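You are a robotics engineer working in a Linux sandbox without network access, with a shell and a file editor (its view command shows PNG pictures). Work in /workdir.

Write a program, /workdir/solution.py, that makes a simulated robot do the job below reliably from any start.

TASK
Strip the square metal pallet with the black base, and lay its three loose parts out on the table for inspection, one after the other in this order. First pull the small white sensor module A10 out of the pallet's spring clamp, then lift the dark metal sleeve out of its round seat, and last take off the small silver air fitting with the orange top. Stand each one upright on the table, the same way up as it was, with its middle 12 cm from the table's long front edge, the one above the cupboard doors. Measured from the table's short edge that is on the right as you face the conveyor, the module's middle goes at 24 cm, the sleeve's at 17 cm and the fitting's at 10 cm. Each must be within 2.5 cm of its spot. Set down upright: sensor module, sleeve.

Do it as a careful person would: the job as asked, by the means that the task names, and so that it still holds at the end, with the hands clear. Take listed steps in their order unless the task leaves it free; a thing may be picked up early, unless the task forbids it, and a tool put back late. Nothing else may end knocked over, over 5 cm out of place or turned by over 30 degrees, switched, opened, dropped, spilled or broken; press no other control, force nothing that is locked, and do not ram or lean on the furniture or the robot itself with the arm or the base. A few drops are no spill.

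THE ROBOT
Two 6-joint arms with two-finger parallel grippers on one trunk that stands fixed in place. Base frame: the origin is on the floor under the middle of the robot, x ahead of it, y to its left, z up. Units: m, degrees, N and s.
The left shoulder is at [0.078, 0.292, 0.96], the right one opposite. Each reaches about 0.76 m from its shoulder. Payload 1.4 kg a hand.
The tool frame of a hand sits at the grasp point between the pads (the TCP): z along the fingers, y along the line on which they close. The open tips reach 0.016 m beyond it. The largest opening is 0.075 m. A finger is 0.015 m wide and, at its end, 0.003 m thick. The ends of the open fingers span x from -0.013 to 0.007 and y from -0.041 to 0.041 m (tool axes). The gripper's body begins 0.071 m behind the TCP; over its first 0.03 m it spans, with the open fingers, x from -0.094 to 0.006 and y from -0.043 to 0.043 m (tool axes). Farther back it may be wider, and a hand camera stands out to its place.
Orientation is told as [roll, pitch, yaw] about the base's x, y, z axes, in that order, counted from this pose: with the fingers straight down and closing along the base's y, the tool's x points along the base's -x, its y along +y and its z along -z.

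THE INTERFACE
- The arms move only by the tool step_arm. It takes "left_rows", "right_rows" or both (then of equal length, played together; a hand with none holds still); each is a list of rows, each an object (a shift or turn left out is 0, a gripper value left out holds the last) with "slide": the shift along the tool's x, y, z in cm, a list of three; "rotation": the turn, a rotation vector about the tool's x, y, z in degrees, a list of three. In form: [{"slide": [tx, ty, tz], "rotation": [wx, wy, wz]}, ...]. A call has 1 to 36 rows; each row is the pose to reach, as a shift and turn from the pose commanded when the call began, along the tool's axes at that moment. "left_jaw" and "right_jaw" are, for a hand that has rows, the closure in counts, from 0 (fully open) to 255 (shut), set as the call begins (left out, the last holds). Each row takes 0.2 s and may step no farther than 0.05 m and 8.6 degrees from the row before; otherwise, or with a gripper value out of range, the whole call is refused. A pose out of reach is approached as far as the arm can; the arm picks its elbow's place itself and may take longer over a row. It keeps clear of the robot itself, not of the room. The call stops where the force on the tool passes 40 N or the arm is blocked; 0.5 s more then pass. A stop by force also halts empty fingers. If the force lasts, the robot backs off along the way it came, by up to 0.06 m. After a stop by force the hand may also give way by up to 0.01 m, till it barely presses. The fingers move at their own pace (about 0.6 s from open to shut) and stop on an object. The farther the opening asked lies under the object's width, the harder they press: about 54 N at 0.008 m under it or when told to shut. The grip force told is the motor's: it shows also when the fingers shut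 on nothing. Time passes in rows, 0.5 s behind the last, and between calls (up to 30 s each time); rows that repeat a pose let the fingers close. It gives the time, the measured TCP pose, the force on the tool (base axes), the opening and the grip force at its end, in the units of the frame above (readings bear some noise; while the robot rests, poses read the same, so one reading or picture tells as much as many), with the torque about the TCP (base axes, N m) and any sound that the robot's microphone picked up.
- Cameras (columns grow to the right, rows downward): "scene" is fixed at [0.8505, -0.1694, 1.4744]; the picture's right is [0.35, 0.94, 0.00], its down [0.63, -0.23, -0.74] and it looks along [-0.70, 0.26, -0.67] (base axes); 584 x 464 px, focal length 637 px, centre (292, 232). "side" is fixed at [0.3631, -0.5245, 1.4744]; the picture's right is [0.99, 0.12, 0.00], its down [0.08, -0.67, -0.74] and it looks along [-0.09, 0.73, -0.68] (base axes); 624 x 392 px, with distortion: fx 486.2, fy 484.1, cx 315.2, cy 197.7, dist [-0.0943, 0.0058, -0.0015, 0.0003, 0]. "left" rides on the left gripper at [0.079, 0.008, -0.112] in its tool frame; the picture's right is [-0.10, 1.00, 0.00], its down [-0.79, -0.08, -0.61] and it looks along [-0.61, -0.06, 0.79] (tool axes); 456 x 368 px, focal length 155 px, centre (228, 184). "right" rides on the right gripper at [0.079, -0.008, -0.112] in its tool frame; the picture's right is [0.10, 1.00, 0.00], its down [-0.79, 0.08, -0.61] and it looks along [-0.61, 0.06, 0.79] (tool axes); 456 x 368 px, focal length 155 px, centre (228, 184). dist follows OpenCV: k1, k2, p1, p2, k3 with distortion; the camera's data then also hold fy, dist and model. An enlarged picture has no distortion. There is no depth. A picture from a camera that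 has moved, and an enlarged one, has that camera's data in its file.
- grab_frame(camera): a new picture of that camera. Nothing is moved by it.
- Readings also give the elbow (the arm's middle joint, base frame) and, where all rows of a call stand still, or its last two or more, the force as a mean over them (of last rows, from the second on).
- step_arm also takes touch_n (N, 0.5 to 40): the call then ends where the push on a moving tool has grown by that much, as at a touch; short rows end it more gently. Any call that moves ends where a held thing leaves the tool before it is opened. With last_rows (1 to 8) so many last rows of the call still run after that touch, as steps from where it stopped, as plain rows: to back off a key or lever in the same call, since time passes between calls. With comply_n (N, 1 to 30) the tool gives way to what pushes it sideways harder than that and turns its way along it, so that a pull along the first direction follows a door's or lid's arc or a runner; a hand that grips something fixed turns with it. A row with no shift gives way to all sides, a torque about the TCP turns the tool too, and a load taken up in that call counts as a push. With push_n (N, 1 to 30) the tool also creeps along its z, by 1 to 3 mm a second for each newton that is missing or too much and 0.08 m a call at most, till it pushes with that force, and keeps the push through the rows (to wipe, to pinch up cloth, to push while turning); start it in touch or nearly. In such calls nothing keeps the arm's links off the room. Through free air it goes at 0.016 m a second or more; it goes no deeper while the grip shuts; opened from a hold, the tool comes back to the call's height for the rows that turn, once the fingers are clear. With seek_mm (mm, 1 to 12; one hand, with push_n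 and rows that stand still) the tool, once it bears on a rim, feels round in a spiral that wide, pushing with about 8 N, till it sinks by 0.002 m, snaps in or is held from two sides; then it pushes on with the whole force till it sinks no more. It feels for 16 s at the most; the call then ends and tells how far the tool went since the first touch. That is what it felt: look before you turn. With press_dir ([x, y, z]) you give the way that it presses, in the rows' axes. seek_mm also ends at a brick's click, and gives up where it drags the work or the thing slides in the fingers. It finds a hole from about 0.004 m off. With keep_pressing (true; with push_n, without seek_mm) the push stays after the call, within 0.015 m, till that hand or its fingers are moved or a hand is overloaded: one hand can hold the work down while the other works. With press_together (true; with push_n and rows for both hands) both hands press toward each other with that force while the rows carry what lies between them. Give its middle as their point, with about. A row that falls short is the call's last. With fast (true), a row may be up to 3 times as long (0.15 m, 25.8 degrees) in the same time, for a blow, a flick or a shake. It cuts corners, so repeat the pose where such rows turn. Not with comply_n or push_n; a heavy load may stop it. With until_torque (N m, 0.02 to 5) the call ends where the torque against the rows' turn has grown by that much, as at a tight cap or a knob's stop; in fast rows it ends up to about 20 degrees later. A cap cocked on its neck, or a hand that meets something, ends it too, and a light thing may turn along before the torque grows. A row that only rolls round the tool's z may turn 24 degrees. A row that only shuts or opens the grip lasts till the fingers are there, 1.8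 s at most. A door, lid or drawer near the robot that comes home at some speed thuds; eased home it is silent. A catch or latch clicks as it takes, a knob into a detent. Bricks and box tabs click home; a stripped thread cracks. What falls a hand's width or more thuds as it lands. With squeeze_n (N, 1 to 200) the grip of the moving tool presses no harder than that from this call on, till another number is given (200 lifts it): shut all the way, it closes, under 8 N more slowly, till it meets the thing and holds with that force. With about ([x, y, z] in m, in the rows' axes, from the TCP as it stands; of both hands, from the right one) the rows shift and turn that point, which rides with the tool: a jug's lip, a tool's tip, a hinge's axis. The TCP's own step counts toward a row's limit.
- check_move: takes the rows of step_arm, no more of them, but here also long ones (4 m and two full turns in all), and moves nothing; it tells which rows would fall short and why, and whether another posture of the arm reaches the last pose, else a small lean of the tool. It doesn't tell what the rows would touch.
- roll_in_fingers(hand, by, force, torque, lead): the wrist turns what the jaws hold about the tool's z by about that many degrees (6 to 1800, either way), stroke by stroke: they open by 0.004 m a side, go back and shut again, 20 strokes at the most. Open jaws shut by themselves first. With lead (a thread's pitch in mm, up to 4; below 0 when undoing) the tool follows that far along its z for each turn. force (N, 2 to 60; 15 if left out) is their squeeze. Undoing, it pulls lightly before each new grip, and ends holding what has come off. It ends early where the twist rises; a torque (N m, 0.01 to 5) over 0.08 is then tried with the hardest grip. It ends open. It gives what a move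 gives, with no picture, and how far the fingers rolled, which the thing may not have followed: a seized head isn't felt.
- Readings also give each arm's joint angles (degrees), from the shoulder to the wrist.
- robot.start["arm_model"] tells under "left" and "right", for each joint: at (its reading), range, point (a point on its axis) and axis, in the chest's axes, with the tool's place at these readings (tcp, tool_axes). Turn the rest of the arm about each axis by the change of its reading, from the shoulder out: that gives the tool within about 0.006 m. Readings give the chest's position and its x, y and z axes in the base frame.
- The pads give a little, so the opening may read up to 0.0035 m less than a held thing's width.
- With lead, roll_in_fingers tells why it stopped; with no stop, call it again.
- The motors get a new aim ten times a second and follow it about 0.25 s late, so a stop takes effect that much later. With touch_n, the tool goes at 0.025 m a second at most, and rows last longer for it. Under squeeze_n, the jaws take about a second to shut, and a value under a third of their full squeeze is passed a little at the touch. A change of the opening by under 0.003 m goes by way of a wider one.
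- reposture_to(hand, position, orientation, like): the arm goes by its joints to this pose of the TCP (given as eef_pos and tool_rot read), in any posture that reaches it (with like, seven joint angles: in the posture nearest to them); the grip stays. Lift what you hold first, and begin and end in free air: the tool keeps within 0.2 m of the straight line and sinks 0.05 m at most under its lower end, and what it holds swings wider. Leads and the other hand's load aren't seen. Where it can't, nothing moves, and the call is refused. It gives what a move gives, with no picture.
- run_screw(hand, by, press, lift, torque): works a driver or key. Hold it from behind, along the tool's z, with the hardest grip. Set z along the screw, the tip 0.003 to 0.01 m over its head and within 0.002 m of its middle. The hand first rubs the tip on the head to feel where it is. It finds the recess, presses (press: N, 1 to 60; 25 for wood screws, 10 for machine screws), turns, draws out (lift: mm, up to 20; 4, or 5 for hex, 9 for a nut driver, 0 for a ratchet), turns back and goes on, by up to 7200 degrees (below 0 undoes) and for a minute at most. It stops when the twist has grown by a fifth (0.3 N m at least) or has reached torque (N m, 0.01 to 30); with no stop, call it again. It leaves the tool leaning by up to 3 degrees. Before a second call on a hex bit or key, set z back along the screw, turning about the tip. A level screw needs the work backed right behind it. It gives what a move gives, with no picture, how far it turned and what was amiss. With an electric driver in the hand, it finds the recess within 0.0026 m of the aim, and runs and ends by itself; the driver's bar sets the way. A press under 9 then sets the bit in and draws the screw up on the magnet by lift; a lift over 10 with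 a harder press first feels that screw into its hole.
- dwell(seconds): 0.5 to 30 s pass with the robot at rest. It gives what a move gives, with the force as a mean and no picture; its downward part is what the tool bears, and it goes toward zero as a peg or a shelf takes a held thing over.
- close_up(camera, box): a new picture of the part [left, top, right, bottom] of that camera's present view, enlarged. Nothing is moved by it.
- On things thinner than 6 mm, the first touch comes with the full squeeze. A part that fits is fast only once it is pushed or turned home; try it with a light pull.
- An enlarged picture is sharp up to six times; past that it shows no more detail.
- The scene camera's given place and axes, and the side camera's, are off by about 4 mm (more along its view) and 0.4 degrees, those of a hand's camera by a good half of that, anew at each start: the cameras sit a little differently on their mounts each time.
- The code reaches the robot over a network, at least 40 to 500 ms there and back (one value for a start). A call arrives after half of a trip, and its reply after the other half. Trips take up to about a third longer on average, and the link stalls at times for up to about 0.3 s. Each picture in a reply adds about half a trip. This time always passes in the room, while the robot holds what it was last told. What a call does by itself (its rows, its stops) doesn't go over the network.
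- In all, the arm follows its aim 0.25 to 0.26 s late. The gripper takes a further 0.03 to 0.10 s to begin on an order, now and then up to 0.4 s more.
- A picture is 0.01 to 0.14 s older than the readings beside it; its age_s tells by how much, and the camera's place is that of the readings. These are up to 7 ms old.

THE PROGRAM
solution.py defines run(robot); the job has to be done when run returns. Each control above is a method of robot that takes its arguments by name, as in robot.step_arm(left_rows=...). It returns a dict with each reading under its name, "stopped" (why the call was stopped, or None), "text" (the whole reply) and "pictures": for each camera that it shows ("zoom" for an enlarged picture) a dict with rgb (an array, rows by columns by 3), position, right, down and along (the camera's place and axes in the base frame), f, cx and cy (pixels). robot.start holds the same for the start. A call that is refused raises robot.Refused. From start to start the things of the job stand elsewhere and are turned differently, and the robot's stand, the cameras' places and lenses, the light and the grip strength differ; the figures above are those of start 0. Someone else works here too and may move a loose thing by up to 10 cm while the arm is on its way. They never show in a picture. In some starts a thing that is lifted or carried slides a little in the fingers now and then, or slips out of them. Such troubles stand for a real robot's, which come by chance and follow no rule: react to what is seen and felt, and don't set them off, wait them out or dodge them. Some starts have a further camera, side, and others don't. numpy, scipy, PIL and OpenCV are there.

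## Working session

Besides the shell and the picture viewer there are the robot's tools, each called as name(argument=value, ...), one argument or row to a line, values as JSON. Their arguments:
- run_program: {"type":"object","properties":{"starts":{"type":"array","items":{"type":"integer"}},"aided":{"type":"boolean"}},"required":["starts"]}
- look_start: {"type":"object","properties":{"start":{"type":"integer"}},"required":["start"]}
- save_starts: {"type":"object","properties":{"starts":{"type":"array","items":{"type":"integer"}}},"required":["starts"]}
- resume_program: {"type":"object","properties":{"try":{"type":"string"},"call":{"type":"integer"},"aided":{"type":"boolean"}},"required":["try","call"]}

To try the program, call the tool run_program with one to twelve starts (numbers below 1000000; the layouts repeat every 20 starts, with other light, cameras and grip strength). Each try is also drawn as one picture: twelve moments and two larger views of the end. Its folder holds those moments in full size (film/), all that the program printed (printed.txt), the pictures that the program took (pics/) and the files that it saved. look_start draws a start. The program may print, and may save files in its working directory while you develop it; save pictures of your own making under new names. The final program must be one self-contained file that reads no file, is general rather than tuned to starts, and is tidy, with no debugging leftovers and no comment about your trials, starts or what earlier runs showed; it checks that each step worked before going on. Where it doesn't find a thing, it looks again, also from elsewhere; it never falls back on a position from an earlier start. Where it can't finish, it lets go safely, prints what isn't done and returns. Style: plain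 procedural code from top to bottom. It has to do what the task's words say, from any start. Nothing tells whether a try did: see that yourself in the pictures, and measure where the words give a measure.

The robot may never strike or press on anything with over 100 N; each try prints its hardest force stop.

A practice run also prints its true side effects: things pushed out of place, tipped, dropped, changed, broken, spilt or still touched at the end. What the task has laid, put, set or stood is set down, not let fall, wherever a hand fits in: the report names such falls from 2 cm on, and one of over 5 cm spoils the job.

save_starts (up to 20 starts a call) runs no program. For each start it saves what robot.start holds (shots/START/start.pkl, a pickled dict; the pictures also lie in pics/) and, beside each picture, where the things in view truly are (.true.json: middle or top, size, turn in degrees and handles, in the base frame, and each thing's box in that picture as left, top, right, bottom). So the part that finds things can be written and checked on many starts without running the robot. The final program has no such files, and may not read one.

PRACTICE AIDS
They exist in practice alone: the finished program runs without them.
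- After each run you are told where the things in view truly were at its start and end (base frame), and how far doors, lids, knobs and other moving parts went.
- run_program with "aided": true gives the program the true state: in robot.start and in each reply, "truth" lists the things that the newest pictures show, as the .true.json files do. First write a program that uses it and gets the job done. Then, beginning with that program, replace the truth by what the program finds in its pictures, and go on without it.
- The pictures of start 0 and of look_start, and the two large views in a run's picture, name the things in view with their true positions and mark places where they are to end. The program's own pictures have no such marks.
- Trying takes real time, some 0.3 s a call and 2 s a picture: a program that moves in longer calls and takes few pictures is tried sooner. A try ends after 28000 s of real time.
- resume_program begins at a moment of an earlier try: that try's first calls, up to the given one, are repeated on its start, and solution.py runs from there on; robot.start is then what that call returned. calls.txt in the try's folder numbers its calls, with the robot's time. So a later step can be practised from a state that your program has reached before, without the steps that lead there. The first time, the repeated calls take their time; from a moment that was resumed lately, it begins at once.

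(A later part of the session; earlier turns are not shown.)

run_program(
  starts=[61,62,63,64,65,66,67,68,69,70,71,72],
)

```text
start 61: the program ran to its end; ended at 174 s after 126 calls; force stops 0; side effects: none; picture: runs/019_start61/film.png
truly, at the start (base frame, m): sensor module middle [0.43, 0.096, 0.872], turned -90.0 degrees; worn lens sleeve middle [0.481, 0.112, 0.858], turned -90.0 degrees; air fitting middle [0.51, 0.15, 0.857], turned -90.0 degrees; nest jaw middle [0.44, 0.065, 0.852], slid to 0.0004 (shut 0.0, open 0.006); workpiece pallet middle [0.46, 0.1, 0.835], turned -90.0 degrees; start button middle [0.592, -0.125, 0.853], slid to -0.0 (shut 0.0, open 0.003); emergency stop button middle [0.61, 0.278, 0.881], slid to 0.0 (shut 0.0, open 0.007); timer dial middle [0.594, -0.03, 0.859], turned to -60.0 degrees (shut -60.0, open 60.0); feed button middle [0.594, 0.345, 0.855], slid to -0.0 (shut 0.0, open 0.003); green pass box middle [0.63, 0.175, 0.817], turned -88.0 degrees; red reject box middle [0.634, 0.075, 0.817], turned -93.0 degrees; return button middle [0.594, 0.398, 0.855], slid to -0.0 (shut 0.0, open 0.003); curing box middle [0.665, -0.075, 0.828], turned -90.0 degrees; curing box lid middle [0.699, -0.075, 0.884], turned to -0.0 degrees (shut 0.0, open 105.0); main switch middle [0.7, 0.278, 0.862], turned to 90.0 degrees (shut 0.0, open 90.0); nest switch middle [0.645, 0.4, 0.861], turned to 0.0 degrees (shut 0.0, open 90.0)
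truly, at the end (base frame, m): sensor module middle [0.412, -0.031, 0.814], turned -130.0 degrees; worn lens sleeve middle [0.412, -0.1, 0.811], turned -112.0 degrees; air fitting middle [0.413, -0.17, 0.81], turned -110.0 degrees; nest jaw middle [0.44, 0.065, 0.852], slid to -0.0 (shut 0.0, open 0.006); workpiece pallet middle [0.46, 0.1, 0.835], turned -90.0 degrees; timer dial middle [0.594, -0.03, 0.859], turned to -60.0 degrees (shut -60.0, open 60.0); start button middle [0.592, -0.125, 0.853], slid to -0.0 (shut 0.0, open 0.003); curing box middle [0.665, -0.075, 0.828], turned -90.0 degrees; red reject box middle [0.634, 0.075, 0.817], turned -93.0 degrees; curing box lid middle [0.699, -0.075, 0.884], turned to -0.0 degrees (shut 0.0, open 105.0); green pass box middle [0.63, 0.175, 0.817], turned -88.0 degrees; curing box cord middle [0.721, -0.202, 0.823]; emergency stop button middle [0.61, 0.278, 0.881], slid to 0.0 (shut 0.0, open 0.007)
truly, parts that move: nest jaw slides from 0 (shut) to 6 (open) mm: 0.4 at the start, -0 to 0.6 on the way, -0 at the end; start button slides from 0 (shut) to 3 (open) mm: -0 at the start, -0 to -0 on the way, -0 at the end; emergency stop button slides from 0 (shut) to 7 (open) mm: 0 at the start, 0 to 0 on the way, 0 at the end; timer dial turns from -60 (shut) to 60 (open) degrees: -60 at the start, -60 to -60 on the way, -60 at the end; feed button slides from 0 (shut) to 3 (open) mm: -0 at the start, -0 to -0 on the way, -0 at the end; return button slides from 0 (shut) to 3 (open) mm: -0 at the start, -0 to -0 on the way, -0 at the end; curing box lid turns from 0 (shut) to 105 (open) degrees: -0 at the start, -0 to -0 on the way, -0 at the end; main switch turns from 0 (shut) to 90 (open) degrees: 90 at the start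, 90 to 90 on the way, 90 at the end
All three parts stand on their spots.

start 62: the program ran to its end; ended at 193 s after 122 calls; force stops 0; side effects: none; picture: runs/019_start62/film.png
truly, at the start (base frame, m): sensor module middle [0.38, 0.096, 0.872], turned -90.0 degrees; machine table front strip top [0.368, 0.85, 0.8], turned -90.0 degrees; worn lens sleeve middle [0.431, 0.112, 0.858], turned -90.0 degrees; air fitting middle [0.46, 0.15, 0.857], turned -90.0 degrees; nest jaw middle [0.39, 0.065, 0.852], slid to 0.0004 (shut 0.0, open 0.006); workpiece pallet middle [0.41, 0.1, 0.835], turned -90.0 degrees; start button middle [0.542, -0.125, 0.853], slid to -0.0 (shut 0.0, open 0.003); timer dial middle [0.544, -0.03, 0.859], turned to -60.0 degrees (shut -60.0, open 60.0); test button middle [0.542, 0.495, 0.843], slid to -0.0 (shut 0.0, open 0.003); store button middle [0.542, 0.528, 0.843], slid to -0.0 (shut 0.0, open 0.003); return button middle [0.544, 0.398, 0.855], slid to -0.0 (shut 0.0, open 0.003); trim dial middle [0.55, 0.582, 0.849], turned to 0.0 degrees (shut -90.0, open 90.0); feed button middle [0.544, 0.345, 0.855], slid to -0.0 (shut 0.0, open 0.003); nest switch middle [0.595, 0.4, 0.861], turned to 0.0 degrees (shut 0.0, open 90.0); emergency stop button middle [0.56, 0.278, 0.881], slid to 0.0 (shut 0.0, open 0.007); curing box middle [0.615, -0.075, 0.828], turned -90.0 degrees
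truly, at the end (base frame, m): sensor module middle [0.364, -0.032, 0.814], turned -140.0 degrees; machine table front strip top [0.368, 0.85, 0.8], turned -90.0 degrees; worn lens sleeve middle [0.365, -0.101, 0.811], turned -122.0 degrees; air fitting middle [0.365, -0.172, 0.81], turned -120.0 degrees; nest jaw middle [0.39, 0.065, 0.852], slid to -0.0 (shut 0.0, open 0.006); workpiece pallet middle [0.41, 0.1, 0.835], turned -90.0 degrees; timer dial middle [0.544, -0.03, 0.859], turned to -60.0 degrees (shut -60.0, open 60.0); start button middle [0.542, -0.125, 0.853], slid to -0.0 (shut 0.0, open 0.003); curing box middle [0.615, -0.075, 0.828], turned -90.0 degrees; red reject box middle [0.584, 0.075, 0.817], turned -93.0 degrees; curing box lid middle [0.649, -0.075, 0.884], turned to -0.0 degrees (shut 0.0, open 105.0); green pass box middle [0.58, 0.175, 0.817], turned -88.0 degrees; curing box cord middle [0.671, -0.202, 0.823]
truly, parts that move: nest jaw slides from 0 (shut) to 6 (open) mm: 0.4 at the start, -0 to 0.6 on the way, -0 at the end; start button slides from 0 (shut) to 3 (open) mm: -0 at the start, -0 to -0 on the way, -0 at the end; timer dial turns from -60 (shut) to 60 (open) degrees: -60 at the start, -60 to -60 on the way, -60 at the end; test button slides from 0 (shut) to 3 (open) mm: -0 at the start, -0 to -0 on the way, -0 at the end; store button slides from 0 (shut) to 3 (open) mm: -0 at the start, -0 to -0 on the way, -0 at the end; return button slides from 0 (shut) to 3 (open) mm: -0 at the start, -0 to -0 on the way, -0 at the end; trim dial turns from -90 (shut) to 90 (open) degrees: 0 at the start, 0 to 0 on the way, 0 at the end; feed button slides from 0 (shut) to 3 (open) mm: -0 at the start, -0 to -0 on the way, -0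 at the end
All three parts stand on their spots.

start 63: the program ran to its end; ended at 207 s after 122 calls; force stops 0; side effects: none; picture: runs/019_start63/film.png
truly, at the start (base frame, m): sensor module middle [0.43, 0.146, 0.872], turned -90.0 degrees; machine table front strip top [0.418, 0.9, 0.8], turned -90.0 degrees; worn lens sleeve middle [0.481, 0.162, 0.858], turned -90.0 degrees; air fitting middle [0.51, 0.2, 0.857], turned -90.0 degrees; nest jaw middle [0.44, 0.115, 0.852], slid to 0.0004 (shut 0.0, open 0.006); workpiece pallet middle [0.46, 0.15, 0.835], turned -90.0 degrees; emergency stop button middle [0.61, 0.328, 0.881], slid to 0.0 (shut 0.0, open 0.007); feed button middle [0.594, 0.395, 0.855], slid to -0.0 (shut 0.0, open 0.003); start button middle [0.592, -0.075, 0.853], slid to -0.0 (shut 0.0, open 0.003); green pass box middle [0.63, 0.225, 0.817], turned -88.0 degrees; timer dial middle [0.594, 0.02, 0.859], turned to -60.0 degrees (shut -60.0, open 60.0); red reject box middle [0.634, 0.125, 0.817], turned -93.0 degrees; return button middle [0.594, 0.448, 0.855], slid to -0.0 (shut 0.0, open 0.003); main switch middle [0.7, 0.328, 0.862], turned to 90.0 degrees (shut 0.0, open 90.0); nest switch middle [0.645, 0.45, 0.861], turned to 0.0 degrees (shut 0.0, open 90.0); curing box middle [0.665, -0.025, 0.828], turned -90.0 degrees
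truly, at the end (base frame, m): sensor module middle [0.412, 0.02, 0.814], turned -130.0 degrees; machine table front strip top [0.418, 0.9, 0.8], turned -90.0 degrees; worn lens sleeve middle [0.414, -0.05, 0.811], turned -109.0 degrees; air fitting middle [0.412, -0.122, 0.81], turned -110.0 degrees; nest jaw middle [0.44, 0.115, 0.852], slid to -0.0 (shut 0.0, open 0.006); workpiece pallet middle [0.46, 0.15, 0.835], turned -90.0 degrees; timer dial middle [0.594, 0.02, 0.859], turned to -60.0 degrees (shut -60.0, open 60.0); start button middle [0.592, -0.075, 0.853], slid to -0.0 (shut 0.0, open 0.003); curing box middle [0.665, -0.025, 0.828], turned -90.0 degrees; red reject box middle [0.634, 0.125, 0.817], turned -93.0 degrees; curing box lid middle [0.699, -0.025, 0.884], turned to -0.0 degrees (shut 0.0, open 105.0); green pass box middle [0.63, 0.225, 0.817], turned -88.0 degrees
truly, parts that move: nest jaw slides from 0 (shut) to 6 (open) mm: 0.4 at the start, -0 to 0.6 on the way, -0 at the end; emergency stop button slides from 0 (shut) to 7 (open) mm: 0 at the start, 0 to 0 on the way, 0 at the end; feed button slides from 0 (shut) to 3 (open) mm: -0 at the start, -0 to -0 on the way, -0 at the end; start button slides from 0 (shut) to 3 (open) mm: -0 at the start, -0 to -0 on the way, -0 at the end; timer dial turns from -60 (shut) to 60 (open) degrees: -60 at the start, -60 to -60 on the way, -60 at the end; return button slides from 0 (shut) to 3 (open) mm: -0 at the start, -0 to -0 on the way, -0 at the end; main switch turns from 0 (shut) to 90 (open) degrees: 90 at the start, 90 to 90 on the way, 90 at the end; nest switch turns from 0 (shut) to 90 (open) degrees: 0 at the start, 0 to 0 on the way, 0 at the end
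All three parts stand on their spots.

start 64: the program ran to its end; ended at 207 s after 125 calls; force stops 0; side effects: none; picture: runs/019_start64/film.png
truly, at the start (base frame, m): sensor module middle [0.43, 0.096, 0.872], turned -90.0 degrees; worn lens sleeve middle [0.481, 0.112, 0.858], turned -90.0 degrees; air fitting middle [0.51, 0.15, 0.857], turned -90.0 degrees; nest jaw middle [0.44, 0.065, 0.852], slid to 0.0004 (shut 0.0, open 0.006); workpiece pallet middle [0.46, 0.1, 0.835], turned -90.0 degrees; start button middle [0.592, -0.125, 0.853], slid to -0.0 (shut 0.0, open 0.003); timer dial middle [0.594, -0.03, 0.859], turned to -60.0 degrees (shut -60.0, open 60.0); emergency stop button middle [0.61, 0.278, 0.881], slid to 0.0 (shut 0.0, open 0.007); feed button middle [0.594, 0.345, 0.855], slid to -0.0 (shut 0.0, open 0.003); curing box middle [0.665, -0.075, 0.828], turned -90.0 degrees; green pass box middle [0.63, 0.175, 0.817], turned -88.0 degrees; curing box lid middle [0.699, -0.075, 0.884], turned to -0.0 degrees (shut 0.0, open 105.0); red reject box middle [0.634, 0.075, 0.817], turned -93.0 degrees; return button middle [0.594, 0.398, 0.855], slid to -0.0 (shut 0.0, open 0.003); curing box cord middle [0.721, -0.202, 0.823]
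truly, at the end (base frame, m): sensor module middle [0.411, -0.029, 0.814], turned -130.0 degrees; worn lens sleeve middle [0.411, -0.098, 0.811], turned -122.0 degrees; air fitting middle [0.411, -0.168, 0.81], turned -110.0 degrees; nest jaw middle [0.44, 0.065, 0.852], slid to -0.0 (shut 0.0, open 0.006); workpiece pallet middle [0.46, 0.1, 0.835], turned -90.0 degrees; timer dial middle [0.594, -0.03, 0.859], turned to -60.0 degrees (shut -60.0, open 60.0); start button middle [0.592, -0.125, 0.853], slid to -0.0 (shut 0.0, open 0.003); curing box middle [0.665, -0.075, 0.828], turned -90.0 degrees; red reject box middle [0.634, 0.075, 0.817], turned -93.0 degrees; curing box lid middle [0.699, -0.075, 0.884], turned to -0.0 degrees (shut 0.0, open 105.0); green pass box middle [0.63, 0.175, 0.817], turned -88.0 degrees; curing box cord middle [0.721, -0.202, 0.823]; emergency stop button middle [0.61, 0.278, 0.881], slid to 0.0 (shut 0.0, open 0.007)
truly, parts that move: nest jaw slides from 0 (shut) to 6 (open) mm: 0.4 at the start, -0 to 0.6 on the way, -0 at the end; start button slides from 0 (shut) to 3 (open) mm: -0 at the start, -0 to -0 on the way, -0 at the end; timer dial turns from -60 (shut) to 60 (open) degrees: -60 at the start, -60 to -60 on the way, -60 at the end; emergency stop button slides from 0 (shut) to 7 (open) mm: 0 at the start, 0 to 0 on the way, 0 at the end; feed button slides from 0 (shut) to 3 (open) mm: -0 at the start, -0 to -0 on the way, -0 at the end; curing box lid turns from 0 (shut) to 105 (open) degrees: -0 at the start, -0 to -0 on the way, -0 at the end; return button slides from 0 (shut) to 3 (open) mm: -0 at the start, -0 to -0 on the way, -0 at the end; test button slides from 0 (shut) to 3 (open) mm: -0 at the start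, -0 to -0 on the way, -0 at the end
All three parts stand on their spots.

start 65: the program ran to its end; ended at 170 s after 123 calls; force stops 0; side effects: none; picture: runs/019_start65/film.png
truly, at the start (base frame, m): sensor module middle [0.38, 0.096, 0.872], turned -90.0 degrees; machine table front strip top [0.368, 0.85, 0.8], turned -90.0 degrees; worn lens sleeve middle [0.431, 0.112, 0.858], turned -90.0 degrees; air fitting middle [0.46, 0.15, 0.857], turned -90.0 degrees; nest jaw middle [0.39, 0.065, 0.852], slid to 0.0004 (shut 0.0, open 0.006); workpiece pallet middle [0.41, 0.1, 0.835], turned -90.0 degrees; start button middle [0.542, -0.125, 0.853], slid to -0.0 (shut 0.0, open 0.003); timer dial middle [0.544, -0.03, 0.859], turned to -60.0 degrees (shut -60.0, open 60.0); test button middle [0.542, 0.495, 0.843], slid to -0.0 (shut 0.0, open 0.003); return button middle [0.544, 0.398, 0.855], slid to -0.0 (shut 0.0, open 0.003); trim dial middle [0.55, 0.582, 0.849], turned to 0.0 degrees (shut -90.0, open 90.0); feed button middle [0.544, 0.345, 0.855], slid to -0.0 (shut 0.0, open 0.003); nest switch middle [0.595, 0.4, 0.861], turned to 0.0 degrees (shut 0.0, open 90.0); emergency stop button middle [0.56, 0.278, 0.881], slid to 0.0 (shut 0.0, open 0.007); curing box middle [0.615, -0.075, 0.828], turned -90.0 degrees; red reject box middle [0.584, 0.075, 0.817], turned -93.0 degrees
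truly, at the end (base frame, m): sensor module middle [0.365, -0.033, 0.814], turned -140.0 degrees; machine table front strip top [0.368, 0.85, 0.8], turned -90.0 degrees; worn lens sleeve middle [0.363, -0.103, 0.811], turned -112.0 degrees; air fitting middle [0.366, -0.174, 0.81], turned -120.0 degrees; nest jaw middle [0.39, 0.065, 0.852], slid to -0.0 (shut 0.0, open 0.006); workpiece pallet middle [0.41, 0.1, 0.835], turned -90.0 degrees; timer dial middle [0.544, -0.03, 0.859], turned to -60.0 degrees (shut -60.0, open 60.0); start button middle [0.542, -0.125, 0.853], slid to -0.0 (shut 0.0, open 0.003); curing box middle [0.615, -0.075, 0.828], turned -90.0 degrees; red reject box middle [0.584, 0.075, 0.817], turned -93.0 degrees; curing box lid middle [0.649, -0.075, 0.884], turned to -0.0 degrees (shut 0.0, open 105.0); green pass box middle [0.58, 0.175, 0.817], turned -88.0 degrees; curing box cord middle [0.671, -0.202, 0.823]
truly, parts that move: nest jaw slides from 0 (shut) to 6 (open) mm: 0.4 at the start, -0 to 0.6 on the way, -0 at the end; start button slides from 0 (shut) to 3 (open) mm: -0 at the start, -0 to -0 on the way, -0 at the end; timer dial turns from -60 (shut) to 60 (open) degrees: -60 at the start, -60 to -60 on the way, -60 at the end; test button slides from 0 (shut) to 3 (open) mm: -0 at the start, -0 to -0 on the way, -0 at the end; return button slides from 0 (shut) to 3 (open) mm: -0 at the start, -0 to -0 on the way, -0 at the end; trim dial turns from -90 (shut) to 90 (open) degrees: 0 at the start, 0 to 0 on the way, 0 at the end; feed button slides from 0 (shut) to 3 (open) mm: -0 at the start, -0 to -0 on the way, -0 at the end; nest switch turns from 0 (shut) to 90 (open) degrees: 0 at the start, 0 to 0 on the way, 0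 at the end
All three parts stand on their spots.

start 66: the program ran to its end; ended at 171 s after 119 calls; force stops 0; side effects: none; picture: runs/019_start66/film.png
truly, at the start (base frame, m): sensor module middle [0.43, 0.146, 0.872], turned -90.0 degrees; machine table front strip top [0.418, 0.9, 0.8], turned -90.0 degrees; worn lens sleeve middle [0.481, 0.162, 0.858], turned -90.0 degrees; air fitting middle [0.51, 0.2, 0.857], turned -90.0 degrees; nest jaw middle [0.44, 0.115, 0.852], slid to 0.0004 (shut 0.0, open 0.006); workpiece pallet middle [0.46, 0.15, 0.835], turned -90.0 degrees; start button middle [0.592, -0.075, 0.853], slid to -0.0 (shut 0.0, open 0.003); timer dial middle [0.594, 0.02, 0.859], turned to -60.0 degrees (shut -60.0, open 60.0); return button middle [0.594, 0.448, 0.855], slid to -0.0 (shut 0.0, open 0.003); test button middle [0.592, 0.545, 0.843], slid to -0.0 (shut 0.0, open 0.003); feed button middle [0.594, 0.395, 0.855], slid to -0.0 (shut 0.0, open 0.003); trim dial middle [0.6, 0.632, 0.849], turned to 0.0 degrees (shut -90.0, open 90.0); emergency stop button middle [0.61, 0.328, 0.881], slid to 0.0 (shut 0.0, open 0.007); nest switch middle [0.645, 0.45, 0.861], turned to 0.0 degrees (shut 0.0, open 90.0); curing box middle [0.665, -0.025, 0.828], turned -90.0 degrees
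truly, at the end (base frame, m): sensor module middle [0.413, 0.017, 0.814], turned -130.0 degrees; machine table front strip top [0.418, 0.9, 0.8], turned -90.0 degrees; worn lens sleeve middle [0.412, -0.055, 0.811], turned -119.0 degrees; air fitting middle [0.416, -0.126, 0.81], turned -111.0 degrees; nest jaw middle [0.44, 0.115, 0.852], slid to -0.0 (shut 0.0, open 0.006); workpiece pallet middle [0.46, 0.15, 0.835], turned -90.0 degrees; timer dial middle [0.594, 0.02, 0.859], turned to -60.0 degrees (shut -60.0, open 60.0); start button middle [0.592, -0.075, 0.853], slid to -0.0 (shut 0.0, open 0.003); curing box middle [0.665, -0.025, 0.828], turned -90.0 degrees; red reject box middle [0.634, 0.125, 0.817], turned -93.0 degrees; curing box lid middle [0.699, -0.025, 0.884], turned to -0.0 degrees (shut 0.0, open 105.0); green pass box middle [0.63, 0.225, 0.817], turned -88.0 degrees; curing box cord middle [0.721, -0.152, 0.823]
truly, parts that move: nest jaw slides from 0 (shut) to 6 (open) mm: 0.4 at the start, -0 to 0.6 on the way, -0 at the end; start button slides from 0 (shut) to 3 (open) mm: -0 at the start, -0 to -0 on the way, -0 at the end; timer dial turns from -60 (shut) to 60 (open) degrees: -60 at the start, -60 to -60 on the way, -60 at the end; return button slides from 0 (shut) to 3 (open) mm: -0 at the start, -0 to -0 on the way, -0 at the end; test button slides from 0 (shut) to 3 (open) mm: -0 at the start, -0 to -0 on the way, -0 at the end; feed button slides from 0 (shut) to 3 (open) mm: -0 at the start, -0 to -0 on the way, -0 at the end; trim dial turns from -90 (shut) to 90 (open) degrees: 0 at the start, 0 to 0 on the way, 0 at the end; emergency stop button slides from 0 (shut) to 7 (open) mm: 0 at the start, 0 to 0 on the way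, 0 at the end
All three parts stand on their spots.

start 67: the program ran to its end; ended at 180 s after 125 calls; force stops 0; side effects: none; picture: runs/019_start67/film.png
truly, at the start (base frame, m): sensor module middle [0.43, 0.096, 0.872], turned -90.0 degrees; machine table front strip top [0.418, 0.85, 0.8], turned -90.0 degrees; worn lens sleeve middle [0.481, 0.112, 0.858], turned -90.0 degrees; air fitting middle [0.51, 0.15, 0.857], turned -90.0 degrees; nest jaw middle [0.44, 0.065, 0.852], slid to 0.0004 (shut 0.0, open 0.006); start button middle [0.592, -0.125, 0.853], slid to -0.0 (shut 0.0, open 0.003); workpiece pallet middle [0.46, 0.1, 0.835], turned -90.0 degrees; timer dial middle [0.594, -0.03, 0.859], turned to -60.0 degrees (shut -60.0, open 60.0); test button middle [0.592, 0.495, 0.843], slid to -0.0 (shut 0.0, open 0.003); return button middle [0.594, 0.398, 0.855], slid to -0.0 (shut 0.0, open 0.003); store button middle [0.592, 0.528, 0.843], slid to -0.0 (shut 0.0, open 0.003); feed button middle [0.594, 0.345, 0.855], slid to -0.0 (shut 0.0, open 0.003); trim dial middle [0.6, 0.582, 0.849], turned to 0.0 degrees (shut -90.0, open 90.0); emergency stop button middle [0.61, 0.278, 0.881], slid to 0.0 (shut 0.0, open 0.007); nest switch middle [0.645, 0.4, 0.861], turned to 0.0 degrees (shut 0.0, open 90.0); curing box middle [0.665, -0.075, 0.828], turned -90.0 degrees
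truly, at the end (base frame, m): sensor module middle [0.41, -0.027, 0.814], turned -130.0 degrees; machine table front strip top [0.418, 0.85, 0.8], turned -90.0 degrees; worn lens sleeve middle [0.41, -0.095, 0.811], turned -112.0 degrees; air fitting middle [0.408, -0.171, 0.81], turned -110.0 degrees; nest jaw middle [0.44, 0.065, 0.852], slid to -0.0 (shut 0.0, open 0.006); workpiece pallet middle [0.46, 0.1, 0.835], turned -90.0 degrees; timer dial middle [0.594, -0.03, 0.859], turned to -60.0 degrees (shut -60.0, open 60.0); start button middle [0.592, -0.125, 0.853], slid to -0.0 (shut 0.0, open 0.003); curing box middle [0.665, -0.075, 0.828], turned -90.0 degrees; red reject box middle [0.634, 0.075, 0.817], turned -93.0 degrees; curing box lid middle [0.699, -0.075, 0.884], turned to -0.0 degrees (shut 0.0, open 105.0); green pass box middle [0.63, 0.175, 0.817], turned -88.0 degrees; curing box cord middle [0.721, -0.202, 0.823]; emergency stop button middle [0.61, 0.278, 0.881], slid to 0.0 (shut 0.0, open 0.007)
truly, parts that move: nest jaw slides from 0 (shut) to 6 (open) mm: 0.4 at the start, -0 to 0.6 on the way, -0 at the end; start button slides from 0 (shut) to 3 (open) mm: -0 at the start, -0 to -0 on the way, -0 at the end; timer dial turns from -60 (shut) to 60 (open) degrees: -60 at the start, -60 to -60 on the way, -60 at the end; test button slides from 0 (shut) to 3 (open) mm: -0 at the start, -0 to -0 on the way, -0 at the end; return button slides from 0 (shut) to 3 (open) mm: -0 at the start, -0 to -0 on the way, -0 at the end; store button slides from 0 (shut) to 3 (open) mm: -0 at the start, -0 to -0 on the way, -0 at the end; feed button slides from 0 (shut) to 3 (open) mm: -0 at the start, -0 to -0 on the way, -0 at the end; trim dial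 turns from -90 (shut) to 90 (open) degrees: 0 at the start, 0 to 0 on the way, 0 at the end
All three parts stand on their spots.

start 68: the program ran to its end; ended at 187 s after 122 calls; force stops 0; side effects: none; picture: runs/019_start68/film.png
truly, at the start (base frame, m): sensor module middle [0.38, 0.096, 0.872], turned -90.0 degrees; worn lens sleeve middle [0.431, 0.112, 0.858], turned -90.0 degrees; air fitting middle [0.46, 0.15, 0.857], turned -90.0 degrees; nest jaw middle [0.39, 0.065, 0.852], slid to 0.0004 (shut 0.0, open 0.006); workpiece pallet middle [0.41, 0.1, 0.835], turned -90.0 degrees; start button middle [0.542, -0.125, 0.853], slid to -0.0 (shut 0.0, open 0.003); timer dial middle [0.544, -0.03, 0.859], turned to -60.0 degrees (shut -60.0, open 60.0); emergency stop button middle [0.56, 0.278, 0.881], slid to 0.0 (shut 0.0, open 0.007); feed button middle [0.544, 0.345, 0.855], slid to -0.0 (shut 0.0, open 0.003); green pass box middle [0.58, 0.175, 0.817], turned -88.0 degrees; red reject box middle [0.584, 0.075, 0.817], turned -93.0 degrees; curing box middle [0.615, -0.075, 0.828], turned -90.0 degrees; curing box lid middle [0.649, -0.075, 0.884], turned to -0.0 degrees (shut 0.0, open 105.0); return button middle [0.544, 0.398, 0.855], slid to -0.0 (shut 0.0, open 0.003); main switch middle [0.65, 0.278, 0.862], turned to 90.0 degrees (shut 0.0, open 90.0); curing box cord middle [0.671, -0.202, 0.823]
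truly, at the end (base frame, m): sensor module middle [0.363, -0.034, 0.814], turned -139.0 degrees; worn lens sleeve middle [0.363, -0.103, 0.811], turned -119.0 degrees; air fitting middle [0.363, -0.175, 0.81], turned -120.0 degrees; nest jaw middle [0.39, 0.065, 0.852], slid to -0.0 (shut 0.0, open 0.006); workpiece pallet middle [0.41, 0.1, 0.835], turned -90.0 degrees; timer dial middle [0.544, -0.03, 0.859], turned to -60.0 degrees (shut -60.0, open 60.0); start button middle [0.542, -0.125, 0.853], slid to -0.0 (shut 0.0, open 0.003); curing box middle [0.615, -0.075, 0.828], turned -90.0 degrees; red reject box middle [0.584, 0.075, 0.817], turned -93.0 degrees; curing box lid middle [0.649, -0.075, 0.884], turned to -0.0 degrees (shut 0.0, open 105.0); green pass box middle [0.58, 0.175, 0.817], turned -88.0 degrees; curing box cord middle [0.671, -0.202, 0.823]
truly, parts that move: nest jaw slides from 0 (shut) to 6 (open) mm: 0.4 at the start, -0 to 0.6 on the way, -0 at the end; start button slides from 0 (shut) to 3 (open) mm: -0 at the start, -0 to -0 on the way, -0 at the end; timer dial turns from -60 (shut) to 60 (open) degrees: -60 at the start, -60 to -60 on the way, -60 at the end; emergency stop button slides from 0 (shut) to 7 (open) mm: 0 at the start, 0 to 0 on the way, 0 at the end; feed button slides from 0 (shut) to 3 (open) mm: -0 at the start, -0 to -0 on the way, -0 at the end; curing box lid turns from 0 (shut) to 105 (open) degrees: -0 at the start, -0 to -0 on the way, -0 at the end; return button slides from 0 (shut) to 3 (open) mm: -0 at the start, -0 to -0 on the way, -0 at the end; main switch turns from 0 (shut) to 90 (open) degrees: 90 at the start, 90 to 90 on the way, 90 at the end
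All three parts stand on their spots.

start 69: the program ran to its end; ended at 169 s after 121 calls; force stops 0; side effects: none; picture: runs/019_start69/film.png
truly, at the start (base frame, m): sensor module middle [0.43, 0.146, 0.872], turned -90.0 degrees; machine table front strip top [0.418, 0.9, 0.8], turned -90.0 degrees; worn lens sleeve middle [0.481, 0.162, 0.858], turned -90.0 degrees; air fitting middle [0.51, 0.2, 0.857], turned -90.0 degrees; nest jaw middle [0.44, 0.115, 0.852], slid to 0.0004 (shut 0.0, open 0.006); workpiece pallet middle [0.46, 0.15, 0.835], turned -90.0 degrees; start button middle [0.592, -0.075, 0.853], slid to -0.0 (shut 0.0, open 0.003); timer dial middle [0.594, 0.02, 0.859], turned to -60.0 degrees (shut -60.0, open 60.0); return button middle [0.594, 0.448, 0.855], slid to -0.0 (shut 0.0, open 0.003); test button middle [0.592, 0.545, 0.843], slid to -0.0 (shut 0.0, open 0.003); store button middle [0.592, 0.578, 0.843], slid to -0.0 (shut 0.0, open 0.003); feed button middle [0.594, 0.395, 0.855], slid to -0.0 (shut 0.0, open 0.003); trim dial middle [0.6, 0.632, 0.849], turned to 0.0 degrees (shut -90.0, open 90.0); emergency stop button middle [0.61, 0.328, 0.881], slid to 0.0 (shut 0.0, open 0.007); nest switch middle [0.645, 0.45, 0.861], turned to 0.0 degrees (shut 0.0, open 90.0); curing box middle [0.665, -0.025, 0.828], turned -90.0 degrees
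truly, at the end (base frame, m): sensor module middle [0.413, 0.019, 0.814], turned -130.0 degrees; machine table front strip top [0.418, 0.9, 0.8], turned -90.0 degrees; worn lens sleeve middle [0.413, -0.054, 0.811], turned -113.0 degrees; air fitting middle [0.415, -0.123, 0.81], turned -109.0 degrees; nest jaw middle [0.44, 0.115, 0.852], slid to -0.0 (shut 0.0, open 0.006); workpiece pallet middle [0.46, 0.15, 0.835], turned -90.0 degrees; timer dial middle [0.594, 0.02, 0.859], turned to -60.0 degrees (shut -60.0, open 60.0); start button middle [0.592, -0.075, 0.853], slid to -0.0 (shut 0.0, open 0.003); curing box middle [0.665, -0.025, 0.828], turned -90.0 degrees; red reject box middle [0.634, 0.125, 0.817], turned -93.0 degrees; curing box lid middle [0.699, -0.025, 0.884], turned to -0.0 degrees (shut 0.0, open 105.0); green pass box middle [0.63, 0.225, 0.817], turned -88.0 degrees; curing box cord middle [0.721, -0.152, 0.823]; emergency stop button middle [0.61, 0.328, 0.881], slid to 0.0 (shut 0.0, open 0.007)
truly, parts that move: nest jaw slides from 0 (shut) to 6 (open) mm: 0.4 at the start, -0 to 0.6 on the way, -0 at the end; start button slides from 0 (shut) to 3 (open) mm: -0 at the start, -0 to -0 on the way, -0 at the end; timer dial turns from -60 (shut) to 60 (open) degrees: -60 at the start, -60 to -60 on the way, -60 at the end; return button slides from 0 (shut) to 3 (open) mm: -0 at the start, -0 to -0 on the way, -0 at the end; test button slides from 0 (shut) to 3 (open) mm: -0 at the start, -0 to -0 on the way, -0 at the end; store button slides from 0 (shut) to 3 (open) mm: -0 at the start, -0 to -0 on the way, -0 at the end; feed button slides from 0 (shut) to 3 (open) mm: -0 at the start, -0 to -0 on the way, -0 at the end; trim dial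 turns from -90 (shut) to 90 (open) degrees: 0 at the start, 0 to 0 on the way, 0 at the end
All three parts stand on their spots.

start 70: the program ran to its end; ended at 214 s after 124 calls; force stops 0; side effects: none; picture: runs/019_start70/film.png
truly, at the start (base frame, m): sensor module middle [0.43, 0.096, 0.872], turned -90.0 degrees; worn lens sleeve middle [0.481, 0.112, 0.858], turned -90.0 degrees; air fitting middle [0.51, 0.15, 0.857], turned -90.0 degrees; nest jaw middle [0.44, 0.065, 0.852], slid to 0.0004 (shut 0.0, open 0.006); workpiece pallet middle [0.46, 0.1, 0.835], turned -90.0 degrees; emergency stop button middle [0.61, 0.278, 0.881], slid to 0.0 (shut 0.0, open 0.007); timer dial middle [0.594, -0.03, 0.859], turned to -60.0 degrees (shut -60.0, open 60.0); start button middle [0.592, -0.125, 0.853], slid to -0.0 (shut 0.0, open 0.003); green pass box middle [0.63, 0.175, 0.817], turned -88.0 degrees; feed button middle [0.594, 0.345, 0.855], slid to -0.0 (shut 0.0, open 0.003); red reject box middle [0.634, 0.075, 0.817], turned -93.0 degrees; return button middle [0.594, 0.398, 0.855], slid to -0.0 (shut 0.0, open 0.003); curing box middle [0.665, -0.075, 0.828], turned -90.0 degrees; main switch middle [0.7, 0.278, 0.862], turned to 90.0 degrees (shut 0.0, open 90.0); nest switch middle [0.645, 0.4, 0.861], turned to 0.0 degrees (shut 0.0, open 90.0)
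truly, at the end (base frame, m): sensor module middle [0.412, -0.029, 0.814], turned -130.0 degrees; worn lens sleeve middle [0.413, -0.099, 0.811], turned -117.0 degrees; air fitting middle [0.413, -0.17, 0.81], turned -110.0 degrees; nest jaw middle [0.44, 0.065, 0.852], slid to -0.0 (shut 0.0, open 0.006); workpiece pallet middle [0.46, 0.1, 0.835], turned -90.0 degrees; timer dial middle [0.594, -0.03, 0.859], turned to -60.0 degrees (shut -60.0, open 60.0); start button middle [0.592, -0.125, 0.853], slid to -0.0 (shut 0.0, open 0.003); curing box middle [0.665, -0.075, 0.828], turned -90.0 degrees; red reject box middle [0.634, 0.075, 0.817], turned -93.0 degrees; curing box lid middle [0.699, -0.075, 0.884], turned to -0.0 degrees (shut 0.0, open 105.0); green pass box middle [0.63, 0.175, 0.817], turned -88.0 degrees; curing box cord middle [0.721, -0.202, 0.823]; emergency stop button middle [0.61, 0.278, 0.881], slid to 0.0 (shut 0.0, open 0.007)
truly, parts that move: nest jaw slides from 0 (shut) to 6 (open) mm: 0.4 at the start, -0 to 0.6 on the way, -0 at the end; emergency stop button slides from 0 (shut) to 7 (open) mm: 0 at the start, 0 to 0 on the way, 0 at the end; timer dial turns from -60 (shut) to 60 (open) degrees: -60 at the start, -60 to -60 on the way, -60 at the end; start button slides from 0 (shut) to 3 (open) mm: -0 at the start, -0 to -0 on the way, -0 at the end; feed button slides from 0 (shut) to 3 (open) mm: -0 at the start, -0 to -0 on the way, -0 at the end; return button slides from 0 (shut) to 3 (open) mm: -0 at the start, -0 to -0 on the way, -0 at the end; main switch turns from 0 (shut) to 90 (open) degrees: 90 at the start, 90 to 90 on the way, 90 at the end; nest switch turns from 0 (shut) to 90 (open) degrees: 0 at the start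, 0 to 0 on the way, 0 at the end
All three parts stand on their spots.

start 71: the program ran to its end; ended at 186 s after 119 calls; force stops 0; side effects: none; picture: runs/019_start71/film.png
truly, at the start (base frame, m): sensor module middle [0.38, 0.096, 0.872], turned -90.0 degrees; machine table front strip top [0.368, 0.85, 0.8], turned -90.0 degrees; worn lens sleeve middle [0.431, 0.112, 0.858], turned -90.0 degrees; air fitting middle [0.46, 0.15, 0.857], turned -90.0 degrees; nest jaw middle [0.39, 0.065, 0.852], slid to 0.0004 (shut 0.0, open 0.006); workpiece pallet middle [0.41, 0.1, 0.835], turned -90.0 degrees; start button middle [0.542, -0.125, 0.853], slid to -0.0 (shut 0.0, open 0.003); timer dial middle [0.544, -0.03, 0.859], turned to -60.0 degrees (shut -60.0, open 60.0); emergency stop button middle [0.56, 0.278, 0.881], slid to 0.0 (shut 0.0, open 0.007); feed button middle [0.544, 0.345, 0.855], slid to -0.0 (shut 0.0, open 0.003); green pass box middle [0.58, 0.175, 0.817], turned -88.0 degrees; curing box middle [0.615, -0.075, 0.828], turned -90.0 degrees; curing box lid middle [0.649, -0.075, 0.884], turned to -0.0 degrees (shut 0.0, open 105.0); red reject box middle [0.584, 0.075, 0.817], turned -93.0 degrees; return button middle [0.544, 0.398, 0.855], slid to -0.0 (shut 0.0, open 0.003); main switch middle [0.65, 0.278, 0.862], turned to 90.0 degrees (shut 0.0, open 90.0)
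truly, at the end (base frame, m): sensor module middle [0.358, -0.035, 0.814], turned -140.0 degrees; machine table front strip top [0.368, 0.85, 0.8], turned -90.0 degrees; worn lens sleeve middle [0.36, -0.1, 0.811], turned -115.0 degrees; air fitting middle [0.361, -0.173, 0.81], turned -120.0 degrees; nest jaw middle [0.39, 0.065, 0.852], slid to -0.0 (shut 0.0, open 0.006); workpiece pallet middle [0.41, 0.1, 0.835], turned -90.0 degrees; timer dial middle [0.544, -0.03, 0.859], turned to -60.0 degrees (shut -60.0, open 60.0); start button middle [0.542, -0.125, 0.853], slid to -0.0 (shut 0.0, open 0.003); curing box middle [0.615, -0.075, 0.828], turned -90.0 degrees; red reject box middle [0.584, 0.075, 0.817], turned -93.0 degrees; curing box lid middle [0.649, -0.075, 0.884], turned to -0.0 degrees (shut 0.0, open 105.0); green pass box middle [0.58, 0.175, 0.817], turned -88.0 degrees; curing box cord middle [0.671, -0.202, 0.823]
truly, parts that move: nest jaw slides from 0 (shut) to 6 (open) mm: 0.4 at the start, -0 to 0.6 on the way, -0 at the end; start button slides from 0 (shut) to 3 (open) mm: -0 at the start, -0 to -0 on the way, -0 at the end; timer dial turns from -60 (shut) to 60 (open) degrees: -60 at the start, -60 to -60 on the way, -60 at the end; emergency stop button slides from 0 (shut) to 7 (open) mm: 0 at the start, 0 to 0 on the way, 0 at the end; feed button slides from 0 (shut) to 3 (open) mm: -0 at the start, -0 to -0 on the way, -0 at the end; curing box lid turns from 0 (shut) to 105 (open) degrees: -0 at the start, -0 to -0 on the way, -0 at the end; return button slides from 0 (shut) to 3 (open) mm: -0 at the start, -0 to -0 on the way, -0 at the end; main switch turns from 0 (shut) to 90 (open) degrees: 90 at the start, 90 to 90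 on the way, 90 at the end
All three parts stand on their spots.

start 72: the program ran to its end; ended at 179 s after 122 calls; force stops 0; side effects: none; picture: runs/019_start72/film.png
truly, at the start (base frame, m): sensor module middle [0.43, 0.096, 0.872], turned -90.0 degrees; machine table front strip top [0.418, 0.85, 0.8], turned -90.0 degrees; worn lens sleeve middle [0.481, 0.112, 0.858], turned -90.0 degrees; air fitting middle [0.51, 0.15, 0.857], turned -90.0 degrees; nest jaw middle [0.44, 0.065, 0.852], slid to 0.0004 (shut 0.0, open 0.006); start button middle [0.592, -0.125, 0.853], slid to -0.0 (shut 0.0, open 0.003); workpiece pallet middle [0.46, 0.1, 0.835], turned -90.0 degrees; timer dial middle [0.594, -0.03, 0.859], turned to -60.0 degrees (shut -60.0, open 60.0); return button middle [0.594, 0.398, 0.855], slid to -0.0 (shut 0.0, open 0.003); test button middle [0.592, 0.495, 0.843], slid to -0.0 (shut 0.0, open 0.003); feed button middle [0.594, 0.345, 0.855], slid to -0.0 (shut 0.0, open 0.003); curing box middle [0.665, -0.075, 0.828], turned -90.0 degrees; curing box lid middle [0.699, -0.075, 0.884], turned to -0.0 degrees (shut 0.0, open 105.0); trim dial middle [0.6, 0.582, 0.849], turned to 0.0 degrees (shut -90.0, open 90.0); emergency stop button middle [0.61, 0.278, 0.881], slid to 0.0 (shut 0.0, open 0.007); red reject box middle [0.634, 0.075, 0.817], turned -93.0 degrees
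truly, at the end (base frame, m): sensor module middle [0.412, -0.028, 0.814], turned -129.0 degrees; machine table front strip top [0.418, 0.85, 0.8], turned -90.0 degrees; worn lens sleeve middle [0.41, -0.096, 0.811], turned -121.0 degrees; air fitting middle [0.407, -0.17, 0.81], turned -111.0 degrees; nest jaw middle [0.44, 0.065, 0.852], slid to -0.0 (shut 0.0, open 0.006); workpiece pallet middle [0.46, 0.1, 0.835], turned -90.0 degrees; timer dial middle [0.594, -0.03, 0.859], turned to -60.0 degrees (shut -60.0, open 60.0); start button middle [0.592, -0.125, 0.853], slid to -0.0 (shut 0.0, open 0.003); curing box middle [0.665, -0.075, 0.828], turned -90.0 degrees; red reject box middle [0.634, 0.075, 0.817], turned -93.0 degrees; curing box lid middle [0.699, -0.075, 0.884], turned to -0.0 degrees (shut 0.0, open 105.0); green pass box middle [0.63, 0.175, 0.817], turned -88.0 degrees; curing box cord middle [0.721, -0.202, 0.823]
truly, parts that move: nest jaw slides from 0 (shut) to 6 (open) mm: 0.4 at the start, -0 to 0.6 on the way, -0 at the end; start button slides from 0 (shut) to 3 (open) mm: -0 at the start, -0 to -0 on the way, -0 at the end; timer dial turns from -60 (shut) to 60 (open) degrees: -60 at the start, -60 to -60 on the way, -60 at the end; return button slides from 0 (shut) to 3 (open) mm: -0 at the start, -0 to -0 on the way, -0 at the end; test button slides from 0 (shut) to 3 (open) mm: -0 at the start, -0 to -0 on the way, -0 at the end; feed button slides from 0 (shut) to 3 (open) mm: -0 at the start, -0 to -0 on the way, -0 at the end; curing box lid turns from 0 (shut) to 105 (open) degrees: -0 at the start, -0 to -0 on the way, -0 at the end; trim dial turns from -90 (shut) to 90 (open) degrees: 0 at the start, 0 to 0 on the way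, 0 at the end
All three parts stand on their spots.
```

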